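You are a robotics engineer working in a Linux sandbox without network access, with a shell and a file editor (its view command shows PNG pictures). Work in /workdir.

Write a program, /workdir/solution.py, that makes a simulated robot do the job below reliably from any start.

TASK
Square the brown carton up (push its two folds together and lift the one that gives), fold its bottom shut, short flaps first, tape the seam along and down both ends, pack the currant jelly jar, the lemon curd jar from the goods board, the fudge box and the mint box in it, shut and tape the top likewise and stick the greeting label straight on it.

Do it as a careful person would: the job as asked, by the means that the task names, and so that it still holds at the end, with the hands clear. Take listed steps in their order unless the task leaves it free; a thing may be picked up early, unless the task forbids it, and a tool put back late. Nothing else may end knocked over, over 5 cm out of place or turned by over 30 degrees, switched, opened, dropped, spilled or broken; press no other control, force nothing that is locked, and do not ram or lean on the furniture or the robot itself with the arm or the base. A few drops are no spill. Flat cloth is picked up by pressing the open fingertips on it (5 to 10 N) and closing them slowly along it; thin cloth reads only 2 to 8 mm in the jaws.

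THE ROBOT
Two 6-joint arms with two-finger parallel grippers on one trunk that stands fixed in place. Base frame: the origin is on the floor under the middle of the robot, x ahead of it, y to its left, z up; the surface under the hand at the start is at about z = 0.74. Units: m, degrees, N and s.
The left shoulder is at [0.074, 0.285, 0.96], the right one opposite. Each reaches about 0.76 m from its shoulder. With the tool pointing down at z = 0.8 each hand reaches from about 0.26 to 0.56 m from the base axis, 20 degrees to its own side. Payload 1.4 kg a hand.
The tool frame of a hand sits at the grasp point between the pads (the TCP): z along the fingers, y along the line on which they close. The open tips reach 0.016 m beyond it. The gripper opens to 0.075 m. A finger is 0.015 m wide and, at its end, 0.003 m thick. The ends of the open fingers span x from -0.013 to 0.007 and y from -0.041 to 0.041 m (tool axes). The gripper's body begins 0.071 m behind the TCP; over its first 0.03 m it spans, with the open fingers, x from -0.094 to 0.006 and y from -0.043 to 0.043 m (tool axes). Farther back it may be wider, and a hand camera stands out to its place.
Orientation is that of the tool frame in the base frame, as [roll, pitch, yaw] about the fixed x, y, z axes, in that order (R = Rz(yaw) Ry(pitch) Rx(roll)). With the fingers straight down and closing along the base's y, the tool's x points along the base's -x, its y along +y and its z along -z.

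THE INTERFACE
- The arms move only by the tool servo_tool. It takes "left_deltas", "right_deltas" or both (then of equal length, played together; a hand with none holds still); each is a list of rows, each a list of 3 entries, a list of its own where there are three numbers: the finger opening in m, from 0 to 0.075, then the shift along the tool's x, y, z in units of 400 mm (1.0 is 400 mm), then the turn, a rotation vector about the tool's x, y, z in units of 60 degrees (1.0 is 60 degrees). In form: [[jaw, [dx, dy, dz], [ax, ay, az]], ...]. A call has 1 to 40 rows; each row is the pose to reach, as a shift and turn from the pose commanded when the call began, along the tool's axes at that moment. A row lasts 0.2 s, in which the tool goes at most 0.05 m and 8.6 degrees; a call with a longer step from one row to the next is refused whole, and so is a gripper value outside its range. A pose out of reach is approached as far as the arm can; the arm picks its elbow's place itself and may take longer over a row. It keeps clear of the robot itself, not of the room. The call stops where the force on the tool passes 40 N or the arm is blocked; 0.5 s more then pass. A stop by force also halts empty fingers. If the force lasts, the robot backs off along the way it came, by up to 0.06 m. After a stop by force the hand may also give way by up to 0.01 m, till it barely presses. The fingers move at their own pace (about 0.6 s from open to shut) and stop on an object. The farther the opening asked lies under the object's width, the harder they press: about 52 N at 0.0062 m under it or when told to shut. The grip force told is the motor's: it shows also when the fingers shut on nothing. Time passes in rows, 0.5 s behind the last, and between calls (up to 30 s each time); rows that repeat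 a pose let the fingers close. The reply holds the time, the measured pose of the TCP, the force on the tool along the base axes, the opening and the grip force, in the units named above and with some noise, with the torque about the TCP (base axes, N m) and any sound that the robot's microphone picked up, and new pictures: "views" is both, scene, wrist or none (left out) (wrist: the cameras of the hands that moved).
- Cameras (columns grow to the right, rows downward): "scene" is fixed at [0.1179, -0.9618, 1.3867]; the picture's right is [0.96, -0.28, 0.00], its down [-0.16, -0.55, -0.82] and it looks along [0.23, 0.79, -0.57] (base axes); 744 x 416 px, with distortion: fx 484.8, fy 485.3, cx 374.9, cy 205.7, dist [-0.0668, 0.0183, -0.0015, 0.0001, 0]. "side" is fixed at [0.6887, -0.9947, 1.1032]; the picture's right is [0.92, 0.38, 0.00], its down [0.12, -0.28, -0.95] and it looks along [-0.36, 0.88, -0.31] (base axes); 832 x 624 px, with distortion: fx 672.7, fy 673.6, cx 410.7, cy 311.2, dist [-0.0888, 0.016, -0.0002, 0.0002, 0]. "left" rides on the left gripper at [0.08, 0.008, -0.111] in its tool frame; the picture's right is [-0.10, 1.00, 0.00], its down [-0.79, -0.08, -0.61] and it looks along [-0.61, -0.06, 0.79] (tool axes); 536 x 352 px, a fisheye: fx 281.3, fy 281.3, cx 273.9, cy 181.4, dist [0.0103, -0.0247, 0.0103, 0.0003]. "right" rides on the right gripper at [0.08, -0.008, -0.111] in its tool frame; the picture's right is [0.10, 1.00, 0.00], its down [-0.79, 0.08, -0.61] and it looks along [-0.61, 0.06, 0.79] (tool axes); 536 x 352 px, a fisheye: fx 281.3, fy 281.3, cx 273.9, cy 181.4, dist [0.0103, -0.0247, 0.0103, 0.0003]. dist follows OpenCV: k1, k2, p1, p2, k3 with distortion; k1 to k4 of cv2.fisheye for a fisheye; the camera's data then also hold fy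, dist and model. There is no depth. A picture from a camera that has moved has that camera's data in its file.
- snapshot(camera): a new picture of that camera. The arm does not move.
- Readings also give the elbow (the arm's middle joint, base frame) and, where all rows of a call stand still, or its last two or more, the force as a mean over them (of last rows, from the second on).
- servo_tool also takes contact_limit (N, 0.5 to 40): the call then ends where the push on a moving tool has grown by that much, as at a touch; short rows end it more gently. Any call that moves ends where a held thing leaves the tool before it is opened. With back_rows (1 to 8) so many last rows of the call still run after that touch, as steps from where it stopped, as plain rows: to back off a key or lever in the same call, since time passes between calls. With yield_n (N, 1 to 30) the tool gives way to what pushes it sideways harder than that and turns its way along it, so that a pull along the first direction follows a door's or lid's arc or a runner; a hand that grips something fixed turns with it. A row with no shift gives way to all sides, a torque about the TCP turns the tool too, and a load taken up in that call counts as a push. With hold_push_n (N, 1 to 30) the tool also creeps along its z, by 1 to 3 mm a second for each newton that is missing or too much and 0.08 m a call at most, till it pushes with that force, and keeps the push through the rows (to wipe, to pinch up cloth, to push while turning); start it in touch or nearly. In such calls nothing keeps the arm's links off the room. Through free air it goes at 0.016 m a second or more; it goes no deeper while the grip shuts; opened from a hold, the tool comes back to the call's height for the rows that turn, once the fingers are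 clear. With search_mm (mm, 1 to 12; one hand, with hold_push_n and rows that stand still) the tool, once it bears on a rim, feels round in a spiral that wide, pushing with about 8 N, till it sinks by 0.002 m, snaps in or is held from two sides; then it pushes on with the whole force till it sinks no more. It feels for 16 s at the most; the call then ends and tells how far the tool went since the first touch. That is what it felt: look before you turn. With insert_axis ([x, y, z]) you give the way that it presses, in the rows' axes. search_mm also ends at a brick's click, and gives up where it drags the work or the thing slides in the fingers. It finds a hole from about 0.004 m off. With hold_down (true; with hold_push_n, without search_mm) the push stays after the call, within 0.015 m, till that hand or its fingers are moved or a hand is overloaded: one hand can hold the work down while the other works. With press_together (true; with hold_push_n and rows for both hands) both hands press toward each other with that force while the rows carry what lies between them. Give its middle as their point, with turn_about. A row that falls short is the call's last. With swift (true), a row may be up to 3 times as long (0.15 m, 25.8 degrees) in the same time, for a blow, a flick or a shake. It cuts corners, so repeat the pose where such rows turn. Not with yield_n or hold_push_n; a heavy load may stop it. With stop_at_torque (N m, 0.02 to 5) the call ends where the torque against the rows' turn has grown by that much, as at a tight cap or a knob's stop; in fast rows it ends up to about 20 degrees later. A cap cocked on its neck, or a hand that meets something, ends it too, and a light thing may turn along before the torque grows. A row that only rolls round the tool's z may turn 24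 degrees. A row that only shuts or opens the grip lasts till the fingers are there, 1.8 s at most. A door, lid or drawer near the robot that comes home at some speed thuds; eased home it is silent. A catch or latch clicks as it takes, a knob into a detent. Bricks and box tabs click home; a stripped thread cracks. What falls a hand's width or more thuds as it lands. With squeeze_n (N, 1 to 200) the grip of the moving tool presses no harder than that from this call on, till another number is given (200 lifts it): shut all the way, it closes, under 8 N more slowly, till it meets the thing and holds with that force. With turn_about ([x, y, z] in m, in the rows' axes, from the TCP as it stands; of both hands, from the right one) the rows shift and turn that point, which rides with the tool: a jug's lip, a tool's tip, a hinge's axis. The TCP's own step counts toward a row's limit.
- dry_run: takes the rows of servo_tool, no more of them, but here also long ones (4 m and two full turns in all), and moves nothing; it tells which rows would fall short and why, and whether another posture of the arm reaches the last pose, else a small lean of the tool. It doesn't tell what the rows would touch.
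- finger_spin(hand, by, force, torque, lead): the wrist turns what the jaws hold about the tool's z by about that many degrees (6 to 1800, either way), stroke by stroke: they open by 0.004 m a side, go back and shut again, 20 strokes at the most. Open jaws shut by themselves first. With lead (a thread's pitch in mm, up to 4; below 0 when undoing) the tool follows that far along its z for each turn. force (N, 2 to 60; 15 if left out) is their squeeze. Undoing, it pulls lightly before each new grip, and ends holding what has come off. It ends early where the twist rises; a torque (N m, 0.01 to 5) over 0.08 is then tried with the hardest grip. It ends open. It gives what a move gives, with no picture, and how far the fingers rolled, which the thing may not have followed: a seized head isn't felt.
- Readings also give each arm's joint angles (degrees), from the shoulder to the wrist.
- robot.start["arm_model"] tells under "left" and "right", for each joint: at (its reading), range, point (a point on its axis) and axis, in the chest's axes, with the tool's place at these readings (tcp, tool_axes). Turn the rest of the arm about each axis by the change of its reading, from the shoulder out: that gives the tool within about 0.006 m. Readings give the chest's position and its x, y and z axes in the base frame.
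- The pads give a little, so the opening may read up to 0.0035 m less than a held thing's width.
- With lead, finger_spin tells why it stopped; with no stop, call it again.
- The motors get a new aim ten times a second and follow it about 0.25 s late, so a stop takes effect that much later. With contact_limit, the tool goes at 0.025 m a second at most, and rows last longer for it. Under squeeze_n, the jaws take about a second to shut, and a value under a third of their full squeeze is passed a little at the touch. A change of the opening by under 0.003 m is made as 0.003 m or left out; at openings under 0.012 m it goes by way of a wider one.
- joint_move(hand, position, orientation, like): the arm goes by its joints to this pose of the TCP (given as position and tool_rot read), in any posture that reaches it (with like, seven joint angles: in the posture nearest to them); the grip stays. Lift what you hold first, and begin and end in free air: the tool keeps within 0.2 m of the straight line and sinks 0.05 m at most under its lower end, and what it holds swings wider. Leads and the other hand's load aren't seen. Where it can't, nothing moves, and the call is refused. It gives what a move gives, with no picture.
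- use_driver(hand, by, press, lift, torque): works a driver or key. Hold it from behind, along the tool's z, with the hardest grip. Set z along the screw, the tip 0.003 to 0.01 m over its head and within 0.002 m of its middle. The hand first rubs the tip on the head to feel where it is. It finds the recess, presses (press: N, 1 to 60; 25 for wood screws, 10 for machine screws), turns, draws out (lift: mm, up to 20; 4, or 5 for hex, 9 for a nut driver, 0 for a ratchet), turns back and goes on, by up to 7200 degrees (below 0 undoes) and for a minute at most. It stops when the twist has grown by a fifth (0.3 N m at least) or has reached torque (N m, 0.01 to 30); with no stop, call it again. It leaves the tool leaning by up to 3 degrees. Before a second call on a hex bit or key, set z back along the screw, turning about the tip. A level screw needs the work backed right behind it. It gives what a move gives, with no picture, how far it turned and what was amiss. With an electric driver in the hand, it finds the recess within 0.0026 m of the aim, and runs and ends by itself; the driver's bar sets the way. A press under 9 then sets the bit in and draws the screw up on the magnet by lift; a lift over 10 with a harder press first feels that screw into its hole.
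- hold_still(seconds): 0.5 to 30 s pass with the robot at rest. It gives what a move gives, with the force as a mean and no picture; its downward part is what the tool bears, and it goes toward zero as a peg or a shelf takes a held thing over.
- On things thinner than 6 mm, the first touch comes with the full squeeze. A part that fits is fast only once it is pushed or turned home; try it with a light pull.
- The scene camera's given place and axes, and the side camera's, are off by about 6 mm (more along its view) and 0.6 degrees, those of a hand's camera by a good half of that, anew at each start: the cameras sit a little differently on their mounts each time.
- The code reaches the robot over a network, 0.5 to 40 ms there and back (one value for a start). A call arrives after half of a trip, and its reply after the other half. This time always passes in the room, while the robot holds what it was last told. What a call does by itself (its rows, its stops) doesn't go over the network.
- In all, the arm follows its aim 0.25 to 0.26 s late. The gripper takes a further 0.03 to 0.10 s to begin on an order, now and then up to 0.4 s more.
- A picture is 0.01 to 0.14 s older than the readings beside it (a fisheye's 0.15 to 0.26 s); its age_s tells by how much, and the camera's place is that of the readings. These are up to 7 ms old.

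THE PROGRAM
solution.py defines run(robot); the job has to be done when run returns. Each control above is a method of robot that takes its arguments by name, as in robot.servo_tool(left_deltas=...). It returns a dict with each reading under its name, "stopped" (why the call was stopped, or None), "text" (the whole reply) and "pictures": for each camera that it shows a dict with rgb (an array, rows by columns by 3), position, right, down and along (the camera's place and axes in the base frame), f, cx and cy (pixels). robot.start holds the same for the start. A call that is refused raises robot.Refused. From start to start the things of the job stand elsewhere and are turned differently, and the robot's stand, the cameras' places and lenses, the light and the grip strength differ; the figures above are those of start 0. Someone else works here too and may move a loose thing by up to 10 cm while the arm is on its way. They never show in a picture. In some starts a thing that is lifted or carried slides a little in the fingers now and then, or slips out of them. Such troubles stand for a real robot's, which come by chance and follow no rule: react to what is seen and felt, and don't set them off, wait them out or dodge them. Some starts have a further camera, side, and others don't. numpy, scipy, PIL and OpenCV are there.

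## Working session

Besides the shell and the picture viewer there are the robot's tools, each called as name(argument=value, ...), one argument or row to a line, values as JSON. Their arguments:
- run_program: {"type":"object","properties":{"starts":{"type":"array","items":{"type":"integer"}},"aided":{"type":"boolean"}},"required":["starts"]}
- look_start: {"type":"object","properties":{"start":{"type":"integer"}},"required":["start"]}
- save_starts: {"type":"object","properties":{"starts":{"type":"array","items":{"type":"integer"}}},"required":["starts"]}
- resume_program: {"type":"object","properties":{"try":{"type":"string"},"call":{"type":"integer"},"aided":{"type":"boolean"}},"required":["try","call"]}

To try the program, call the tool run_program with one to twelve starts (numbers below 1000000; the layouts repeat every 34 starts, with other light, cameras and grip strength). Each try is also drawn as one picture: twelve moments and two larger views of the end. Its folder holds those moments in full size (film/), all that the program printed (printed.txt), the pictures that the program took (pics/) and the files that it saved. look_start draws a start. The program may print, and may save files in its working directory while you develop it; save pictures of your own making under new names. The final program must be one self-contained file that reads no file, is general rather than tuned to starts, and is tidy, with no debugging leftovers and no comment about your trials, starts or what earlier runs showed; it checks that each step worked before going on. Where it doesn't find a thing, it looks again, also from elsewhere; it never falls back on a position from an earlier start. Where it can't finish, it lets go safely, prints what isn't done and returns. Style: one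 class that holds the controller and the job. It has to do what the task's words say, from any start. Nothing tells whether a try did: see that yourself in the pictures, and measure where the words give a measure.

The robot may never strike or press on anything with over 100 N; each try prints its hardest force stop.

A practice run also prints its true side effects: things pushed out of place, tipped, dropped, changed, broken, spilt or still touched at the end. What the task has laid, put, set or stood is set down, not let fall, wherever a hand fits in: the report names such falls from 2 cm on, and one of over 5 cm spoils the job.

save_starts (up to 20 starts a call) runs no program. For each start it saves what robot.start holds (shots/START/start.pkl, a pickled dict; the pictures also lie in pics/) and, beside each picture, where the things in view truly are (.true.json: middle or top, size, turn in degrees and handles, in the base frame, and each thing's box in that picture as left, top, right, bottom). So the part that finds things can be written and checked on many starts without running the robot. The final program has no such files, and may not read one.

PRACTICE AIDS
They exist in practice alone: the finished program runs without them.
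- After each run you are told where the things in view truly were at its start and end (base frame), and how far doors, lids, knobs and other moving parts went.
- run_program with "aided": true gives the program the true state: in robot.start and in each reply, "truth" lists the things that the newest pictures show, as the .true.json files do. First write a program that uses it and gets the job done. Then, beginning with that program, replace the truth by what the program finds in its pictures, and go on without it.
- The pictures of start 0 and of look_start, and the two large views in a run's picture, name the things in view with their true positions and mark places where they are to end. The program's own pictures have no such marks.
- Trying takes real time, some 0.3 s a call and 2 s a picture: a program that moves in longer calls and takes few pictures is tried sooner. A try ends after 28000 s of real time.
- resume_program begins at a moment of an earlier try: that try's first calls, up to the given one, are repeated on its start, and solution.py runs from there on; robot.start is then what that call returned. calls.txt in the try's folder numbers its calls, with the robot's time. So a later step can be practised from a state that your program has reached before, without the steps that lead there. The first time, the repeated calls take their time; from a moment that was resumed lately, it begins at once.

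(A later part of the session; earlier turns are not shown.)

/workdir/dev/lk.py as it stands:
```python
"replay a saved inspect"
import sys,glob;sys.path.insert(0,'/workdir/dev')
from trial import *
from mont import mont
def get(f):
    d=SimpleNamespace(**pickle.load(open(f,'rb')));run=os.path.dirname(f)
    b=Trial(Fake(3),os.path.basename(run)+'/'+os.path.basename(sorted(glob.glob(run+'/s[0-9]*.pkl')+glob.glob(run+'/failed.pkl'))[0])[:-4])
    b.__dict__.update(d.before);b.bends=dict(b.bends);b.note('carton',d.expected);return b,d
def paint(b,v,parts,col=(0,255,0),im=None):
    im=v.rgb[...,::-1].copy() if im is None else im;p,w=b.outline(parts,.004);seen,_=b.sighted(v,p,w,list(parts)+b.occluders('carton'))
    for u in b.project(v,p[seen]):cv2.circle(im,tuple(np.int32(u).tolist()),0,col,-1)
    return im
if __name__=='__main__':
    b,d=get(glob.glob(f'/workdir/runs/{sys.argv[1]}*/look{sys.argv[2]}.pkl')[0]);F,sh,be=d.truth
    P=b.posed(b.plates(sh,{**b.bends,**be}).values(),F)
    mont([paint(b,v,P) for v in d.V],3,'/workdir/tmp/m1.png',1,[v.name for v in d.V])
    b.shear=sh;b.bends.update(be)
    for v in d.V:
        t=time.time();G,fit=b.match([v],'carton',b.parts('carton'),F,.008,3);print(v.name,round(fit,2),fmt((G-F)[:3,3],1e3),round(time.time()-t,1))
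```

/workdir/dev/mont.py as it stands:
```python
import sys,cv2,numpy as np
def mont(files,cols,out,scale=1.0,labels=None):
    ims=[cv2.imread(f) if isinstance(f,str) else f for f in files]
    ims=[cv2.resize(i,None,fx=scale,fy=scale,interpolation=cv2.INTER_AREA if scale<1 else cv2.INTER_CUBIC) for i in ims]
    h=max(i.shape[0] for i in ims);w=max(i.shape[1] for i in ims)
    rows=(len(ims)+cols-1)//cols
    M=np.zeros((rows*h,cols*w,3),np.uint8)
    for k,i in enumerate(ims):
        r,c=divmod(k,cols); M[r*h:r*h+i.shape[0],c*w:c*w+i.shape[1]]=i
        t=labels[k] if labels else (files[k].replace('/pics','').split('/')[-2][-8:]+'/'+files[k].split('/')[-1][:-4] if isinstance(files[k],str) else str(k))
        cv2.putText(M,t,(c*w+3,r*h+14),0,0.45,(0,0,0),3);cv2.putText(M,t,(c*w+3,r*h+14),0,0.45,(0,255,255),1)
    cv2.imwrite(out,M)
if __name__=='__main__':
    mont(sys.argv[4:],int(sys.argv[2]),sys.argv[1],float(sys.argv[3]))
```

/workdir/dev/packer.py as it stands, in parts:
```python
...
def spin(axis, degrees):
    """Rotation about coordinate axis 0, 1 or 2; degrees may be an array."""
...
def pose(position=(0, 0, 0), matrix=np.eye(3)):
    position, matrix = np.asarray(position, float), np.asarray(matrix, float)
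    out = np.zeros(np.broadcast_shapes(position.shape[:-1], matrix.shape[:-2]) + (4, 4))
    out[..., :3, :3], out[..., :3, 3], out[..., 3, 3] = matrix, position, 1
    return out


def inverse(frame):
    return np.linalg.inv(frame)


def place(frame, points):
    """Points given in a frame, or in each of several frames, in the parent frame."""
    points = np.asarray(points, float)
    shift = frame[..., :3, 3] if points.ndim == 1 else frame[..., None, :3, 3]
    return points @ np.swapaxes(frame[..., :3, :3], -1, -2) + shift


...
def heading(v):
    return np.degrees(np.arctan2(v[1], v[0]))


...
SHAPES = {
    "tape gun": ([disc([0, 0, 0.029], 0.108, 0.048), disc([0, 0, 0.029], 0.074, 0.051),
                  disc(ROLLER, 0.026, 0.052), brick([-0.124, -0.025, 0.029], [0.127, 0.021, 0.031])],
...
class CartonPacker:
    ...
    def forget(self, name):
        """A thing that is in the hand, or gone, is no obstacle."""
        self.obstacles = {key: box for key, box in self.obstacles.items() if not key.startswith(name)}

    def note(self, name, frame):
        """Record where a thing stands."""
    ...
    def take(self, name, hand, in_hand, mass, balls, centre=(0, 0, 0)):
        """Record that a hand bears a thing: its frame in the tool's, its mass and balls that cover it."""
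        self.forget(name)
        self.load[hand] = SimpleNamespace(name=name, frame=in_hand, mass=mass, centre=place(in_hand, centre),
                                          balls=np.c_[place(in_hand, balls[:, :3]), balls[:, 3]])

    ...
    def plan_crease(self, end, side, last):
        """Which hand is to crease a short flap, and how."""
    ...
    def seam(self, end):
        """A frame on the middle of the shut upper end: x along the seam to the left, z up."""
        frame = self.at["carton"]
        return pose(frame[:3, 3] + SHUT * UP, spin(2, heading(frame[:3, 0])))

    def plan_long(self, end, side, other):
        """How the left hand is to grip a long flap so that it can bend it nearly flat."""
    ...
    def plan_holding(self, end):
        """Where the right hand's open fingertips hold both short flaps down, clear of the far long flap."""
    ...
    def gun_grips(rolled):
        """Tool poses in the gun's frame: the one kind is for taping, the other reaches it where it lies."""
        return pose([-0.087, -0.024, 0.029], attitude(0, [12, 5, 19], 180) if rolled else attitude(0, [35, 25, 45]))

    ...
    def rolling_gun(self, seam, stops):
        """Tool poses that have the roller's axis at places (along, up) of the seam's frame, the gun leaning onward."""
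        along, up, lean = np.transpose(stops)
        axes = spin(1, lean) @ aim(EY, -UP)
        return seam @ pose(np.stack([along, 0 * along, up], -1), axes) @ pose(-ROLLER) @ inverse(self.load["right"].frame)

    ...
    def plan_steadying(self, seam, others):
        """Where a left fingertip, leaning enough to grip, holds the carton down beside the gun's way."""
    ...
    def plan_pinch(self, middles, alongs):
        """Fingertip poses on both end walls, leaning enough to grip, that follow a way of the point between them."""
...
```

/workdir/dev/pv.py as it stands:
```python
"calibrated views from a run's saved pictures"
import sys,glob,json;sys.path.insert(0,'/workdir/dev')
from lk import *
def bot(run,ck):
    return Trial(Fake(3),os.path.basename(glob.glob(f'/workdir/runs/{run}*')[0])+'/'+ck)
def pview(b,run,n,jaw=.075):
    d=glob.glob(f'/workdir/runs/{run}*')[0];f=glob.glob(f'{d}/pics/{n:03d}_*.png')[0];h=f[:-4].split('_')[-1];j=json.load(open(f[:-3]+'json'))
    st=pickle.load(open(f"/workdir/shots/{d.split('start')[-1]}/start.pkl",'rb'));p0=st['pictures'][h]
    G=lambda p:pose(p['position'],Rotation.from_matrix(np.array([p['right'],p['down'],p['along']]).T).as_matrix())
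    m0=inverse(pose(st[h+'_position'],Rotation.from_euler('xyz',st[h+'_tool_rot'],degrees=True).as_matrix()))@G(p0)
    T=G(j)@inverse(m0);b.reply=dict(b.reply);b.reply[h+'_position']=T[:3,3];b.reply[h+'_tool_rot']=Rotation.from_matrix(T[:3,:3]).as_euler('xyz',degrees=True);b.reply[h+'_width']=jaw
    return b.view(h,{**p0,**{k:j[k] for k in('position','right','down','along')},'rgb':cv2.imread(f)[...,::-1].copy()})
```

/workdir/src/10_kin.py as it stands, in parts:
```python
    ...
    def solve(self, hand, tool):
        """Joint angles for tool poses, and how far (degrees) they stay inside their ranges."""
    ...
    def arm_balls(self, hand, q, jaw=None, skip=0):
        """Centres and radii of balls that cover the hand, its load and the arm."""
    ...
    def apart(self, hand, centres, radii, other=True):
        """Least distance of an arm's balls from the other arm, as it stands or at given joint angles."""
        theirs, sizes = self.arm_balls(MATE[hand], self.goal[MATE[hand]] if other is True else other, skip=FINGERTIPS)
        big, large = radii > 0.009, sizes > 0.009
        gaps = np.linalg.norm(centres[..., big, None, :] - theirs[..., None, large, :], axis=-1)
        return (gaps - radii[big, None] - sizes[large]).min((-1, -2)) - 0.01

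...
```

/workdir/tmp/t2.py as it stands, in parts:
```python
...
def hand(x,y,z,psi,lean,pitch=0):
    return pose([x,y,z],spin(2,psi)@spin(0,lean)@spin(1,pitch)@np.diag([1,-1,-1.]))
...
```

```bash
cd /workdir; cat > tmp/t1.py <<'E'
import sys;sys.path.insert(0,'/workdir/dev')
from pv import *
b=bot('080','s10');C0=b.at['carton'];b.bends={k:90. for k in b.bends}
g=b.gun_grips(True)[0];b.take('tape gun','right',inverse(g),.46,GUN_BALLS)
r=ROLLER_RADIUS;first,last=FIRST_LEAN,LAST_LEAN;wall=LENGTH/2+CARD+r;deep=-.046
for xy in(C0[:2,3],(.44,-.13),(.47,-.2),(.47,-.15),(.42,-.2)):
  print(np.round(xy,3),'work',round(114.5+.7*heading(np.subtract(xy,[.06,-.3]))))
  for hd in(117,121,125,129,133,137,141):
    b.note('carton',pose([*xy,C0[2,3]],spin(2,hd)));seam=b.seam('top')
    along=[(-0.02, r, first + 5), (0.04, r, 35), (SEAM_END, r, last - 4)]
    others=b.solve("right", b.rolling_gun(seam, along + [(wall + 0.012, r, last), (wall, deep, last)]))[0]
    m=b.solve('right',b.rolling_gun(seam,[(-wall-.015,deep,first),(-wall,r+.012,first),(wall+.025,deep,35),(wall+.025,.04,35),(wall,deep,last)]))[1]
    p=b.plan_steadying(seam,others);q,ml=b.solve('left',p.tool);balls=b.arm_balls('left',q,0,FINGERTIPS)
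    pw=b.plan_pinch(np.array([seam[:3,3]-.07*UP]*2),[seam[:3,0]]*2).worth
    print('   ',hd,'worth',round(p.worth*1e3),'gaps',[round(b.apart('left',*balls,o)*1e3) for o in others],'Lmargin',round(ml),place(inverse(seam),place(p.tool,TIP*UP))[:2].round(2),'R',m.round(),'pinch',round(pw*1e3))
E
OMP_NUM_THREADS=1 python3 tmp/t1.py; python3 dev/mont.py tmp/m1.png 2 1.2 runs/080_start27/film/11_1356s.png runs/080_start27/pics/585_left.png
```

```text
[ 0.441 -0.204] work 124
    117 worth -20 gaps [112, 52, 17, -20, -4] Lmargin 16 [ 0.08 -0.05] R [36. 40. 32. 36. 29.] pinch -56
    121 worth -2 gaps [110, 53, 27, -2, 4] Lmargin 21 [ 0.08 -0.05] R [33. 36. 28. 40. 28.] pinch -64
    125 worth 12 gaps [108, 53, 36, 16, 13] Lmargin 25 [ 0.08 -0.05] R [29. 31. 23. 37. 23.] pinch -64
    129 worth 12 gaps [106, 54, 38, 24, 21] Lmargin 28 [ 0.08 -0.05] R [25. 27. 19. 34. 17.] pinch -67
    133 worth 12 gaps [102, 54, 40, 32, 29] Lmargin 29 [ 0.08 -0.05] R [21. 23. 15. 31. 12.] pinch -67
    137 worth 12 gaps [92, 48, 38, 33, 31] Lmargin 30 [ 0.08 -0.05] R [18. 19. 11. 28.  7.] pinch -79
    141 worth 12 gaps [79, 44, 45, 38, 37] Lmargin 21 [ 0.06 -0.05] R [14. 15.  8. 26.  3.] pinch -312
[ 0.44 -0.13] work 131
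    117 worth -33 gaps [107, 44, -19, -33, -29] Lmargin 33 [ 0.08 -0.05] R [34. 45. 31. 32. 25.] pinch -43
    121 worth -17 gaps [110, 53, -3, -17, 4] Lmargin 26 [ 0.08 -0.05] R [36. 47. 34. 35. 28.] pinch -53
    125 worth 0 gaps [108, 53, 12, 0, 13] Lmargin 26 [ 0.08 -0.05] R [39. 44. 38. 38. 30.] pinch -63
    129 worth 12 gaps [106, 54, 27, 17, 21] Lmargin 26 [ 0.08 -0.05] R [38. 40. 33. 41. 33.] pinch -65
    133 worth 12 gaps [102, 54, 40, 32, 29] Lmargin 26 [ 0.08 -0.05] R [33. 35. 28. 42. 28.] pinch -65
    137 worth 12 gaps [66, 41, 36, 36, 34] Lmargin 17 [ 0.02 -0.05] R [29. 31. 24. 38. 23.] pinch -67
    141 worth 12 gaps [60, 39, 38, 39, 38] Lmargin 16 [ 0.02 -0.05] R [25. 26. 19. 34. 17.] pinch -67
[ 0.47 -0.2 ] work 124
    117 worth -25 gaps [114, 49, 5, -25, -23] Lmargin 25 [ 0.08 -0.05] R [40. 42. 36. 41. 33.] pinch -65
    121 worth -15 gaps [113, 51, 17, -11, -15] Lmargin 29 [ 0.08 -0.05] R [35. 37. 31. 44. 31.] pinch -65
    125 worth -7 gaps [113, 51, 23, -3, -7] Lmargin 32 [ 0.08 -0.05] R [31. 33. 26. 40. 25.] pinch -65
    129 worth 9 gaps [106, 54, 38, 24, 21] Lmargin 10 [ 0.08 -0.05] R [27. 28. 21. 36. 20.] pinch -67
    133 worth 12 gaps [102, 54, 40, 32, 29] Lmargin 15 [ 0.08 -0.05] R [23. 24. 17. 33. 15.] pinch -76
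    137 worth 12 gaps [92, 48, 38, 33, 31] Lmargin 14 [ 0.08 -0.05] R [19. 20. 13. 30. 10.] pinch -323
    141 worth 12 gaps [88, 48, 40, 41, 39] Lmargin 18 [ 0.08 -0.05] R [16. 17. 10. 27.  5.] pinch -366
[ 0.47 -0.15] work 129
    117 worth -33 gaps [112, 52, -1, -33, -27] Lmargin 7 [ 0.08 -0.05] R [40. 50. 37. 37. 30.] pinch -63
    121 worth -21 gaps [110, 53, 6, -21, -6] Lmargin 13 [ 0.08 -0.05] R [43. 46. 40. 40. 33.] pinch -65
    125 worth -7 gaps [108, 53, 17, -7, 13] Lmargin 18 [ 0.08 -0.05] R [39. 41. 36. 44. 33.] pinch -65
    129 worth 9 gaps [106, 54, 30, 9, 21] Lmargin 23 [ 0.08 -0.05] R [35. 36. 31. 44. 30.] pinch -65
    133 worth 12 gaps [102, 54, 40, 28, 29] Lmargin 26 [ 0.08 -0.05] R [30. 32. 26. 40. 25.] pinch -67
    137 worth 12 gaps [92, 48, 38, 33, 31] Lmargin 27 [ 0.08 -0.05] R [26. 28. 22. 36. 20.] pinch -71
    141 worth 12 gaps [79, 44, 45, 38, 37] Lmargin 18 [ 0.06 -0.05] R [22. 24. 18. 33. 14.] pinch -319
[ 0.42 -0.2 ] work 125
    117 worth -17 gaps [112, 52, 15, -17, -4] Lmargin 28 [ 0.08 -0.05] R [32. 40. 32. 32. 25.] pinch -47
    121 worth 2 gaps [110, 53, 27, 2, 4] Lmargin 28 [ 0.08 -0.05] R [33. 35. 27. 35. 27.] pinch -54
    125 worth 9 gaps [100, 54, 41, 20, 33] Lmargin 11 [ 0.08 -0.05] R [29. 31. 23. 37. 23.] pinch -64
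    129 worth 12 gaps [96, 54, 43, 38, 41] Lmargin 16 [ 0.08 -0.05] R [25. 27. 18. 34. 17.] pinch -65
    133 worth 12 gaps [86, 48, 41, 44, 43] Lmargin 16 [ 0.08 -0.05] R [21. 23. 14. 31. 12.] pinch -67
    137 worth 12 gaps [81, 48, 42, 52, 51] Lmargin 20 [ 0.08 -0.05] R [18. 19. 11. 28.  8.] pinch -68
    141 worth 12 gaps [69, 40, 42, 39, 37] Lmargin 22 [ 0.04 -0.05] R [14. 15.  8. 26.  3.] pinch -80
```

View /workdir/tmp/m1.png

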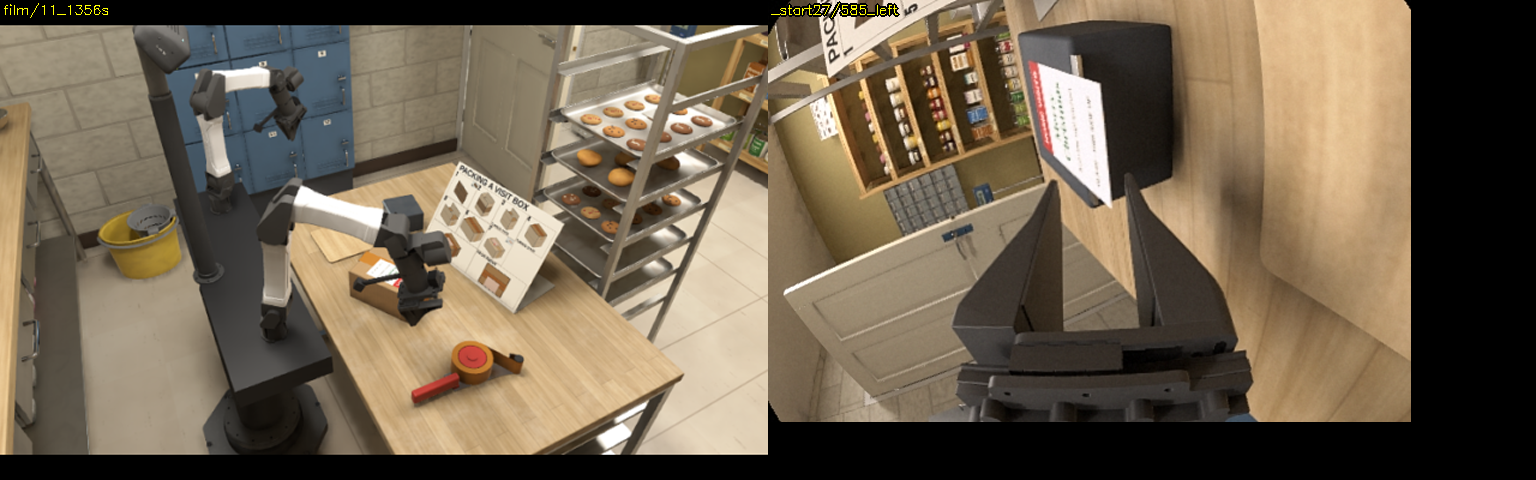

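```bash
cd /workdir; cat > tmp/t1.py <<'E'
import sys;sys.path.insert(0,'/workdir/dev')
from pv import *
end=sys.argv[1]
b=bot('080','s9');C0=b.at['carton'];goods={n:inverse(C0)@b.at[n] for n in GOODS}
b.goal={h:np.radians(REST[h]) for h in HANDS}
for xy in((.44,-.2),(.44,-.13),(.47,-.2),(.47,-.15),(.42,-.17)):
  print(end,np.round(xy,3),'work',round(114.5+.7*heading(np.subtract(xy,[.06,-.3]))))
  for hd in(115,123,131,137):
    b.bends={k:90.*(k[0]=='bottom' and end=='top') for k in b.bends}
    C=pose([*xy,TABLE+(.127 if end=='bottom' else SHUT)],spin(2,hd)@spin(0,90-90*ENDS[end]));b.note('carton',C)
    for n in GOODS:
        b.note(n,C@goods[n])
        if end=='bottom':b.forget(n)
    o=[]
    for side,last in(('left',105 if end=='top' else 122),('right',122)):
        p=b.plan_crease(end,side,last);o.append(f'{p.hand[0]}{p.worth*1e3:.0f}');b.bends[end,side]=.6*last+2;b.note('carton',C)
    far,near=("front", "back") if end == "bottom" else ("back", "front")
    p=b.plan_holding(end);q=b.solve('right',p.tool)[0];o.append(f'hold{p.worth*1e3:.0f}')
    o.append(f"far{b.plan_long(end,far,q).worth*1e3:.0f}/{b.plan_long(end,far,False).worth*1e3:.0f}");b.bends.update({(end,far):43,(end,'left'):84,(end,'right'):84});b.note('carton',C)
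    o.append(f"near{b.plan_long(end,near,False).worth*1e3:.0f}")
    print('   ',hd,*o)
E
export OMP_NUM_THREADS=1; python3 tmp/t1.py top > tmp/o1.txt & python3 tmp/t1.py bottom > tmp/o2.txt; wait; paste tmp/o1.txt tmp/o2.txt
```

```text
top [ 0.44 -0.2 ] work 125	bottom [ 0.44 -0.2 ] work 125
    115 r12 r2 hold8 far10/10 near12	    115 r12 r9 hold8 far12/12 near12
    123 r12 r2 hold8 far6/6 near12	    123 r12 r8 hold8 far12/12 near12
    131 r12 r2 hold8 far4/4 near12	    131 r12 r6 hold8 far12/12 near12
    137 r12 r2 hold8 far-4/-4 near6	    137 r12 r6 hold8 far12/12 near12
top [ 0.44 -0.13] work 131	bottom [ 0.44 -0.13] work 131
    115 r12 r2 hold8 far-2/-2 near12	    115 r12 r8 hold8 far12/12 near12
    123 r12 r2 hold8 far-3/-3 near12	    123 r12 r9 hold8 far12/12 near12
    131 r12 r2 hold8 far-4/-3 near12	    131 r12 r8 hold8 far12/12 near12
    137 r12 r2 hold8 far-1/-1 near5	    137 r12 r6 hold8 far12/12 near12
top [ 0.47 -0.2 ] work 124	bottom [ 0.47 -0.2 ] work 124
    115 r12 r2 hold8 far12/12 near12	    115 r12 r8 hold8 far12/12 near12
    123 r12 r2 hold8 far12/12 near12	    123 r12 r8 hold8 far12/12 near12
    131 r12 r2 hold8 far9/9 near12	    131 r12 r6 hold8 far12/12 near12
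    137 r12 r2 hold8 far8/8 near12	    137 r7 r1 hold8 far12/12 near12
top [ 0.47 -0.15] work 129	bottom [ 0.47 -0.15] work 129
    115 r12 r2 hold8 far12/12 near12	    115 r12 r8 hold8 far12/12 near12
    123 r12 r2 hold8 far11/11 near12	    123 r12 r8 hold8 far12/12 near12
    131 r12 r2 hold8 far7/7 near12	    131 r12 r7 hold8 far12/12 near12
    137 r12 r2 hold8 far6/6 near12	    137 r10 r6 hold8 far12/12 near12
top [ 0.42 -0.17] work 128	bottom [ 0.42 -0.17] work 128
    115 r12 r2 hold8 far-3/-3 near12	    115 r12 r9 hold8 far12/12 near12
    123 r12 r2 hold8 far-3/-3 near12	    123 r12 r8 hold8 far12/12 near12
    131 r12 r2 hold8 far-4/-3 near4	    131 r12 r8 hold8 far12/12 near12
    137 r12 r2 hold8 far-7/-7 near3	    137 r12 r6 hold8 far12/12 near12
```

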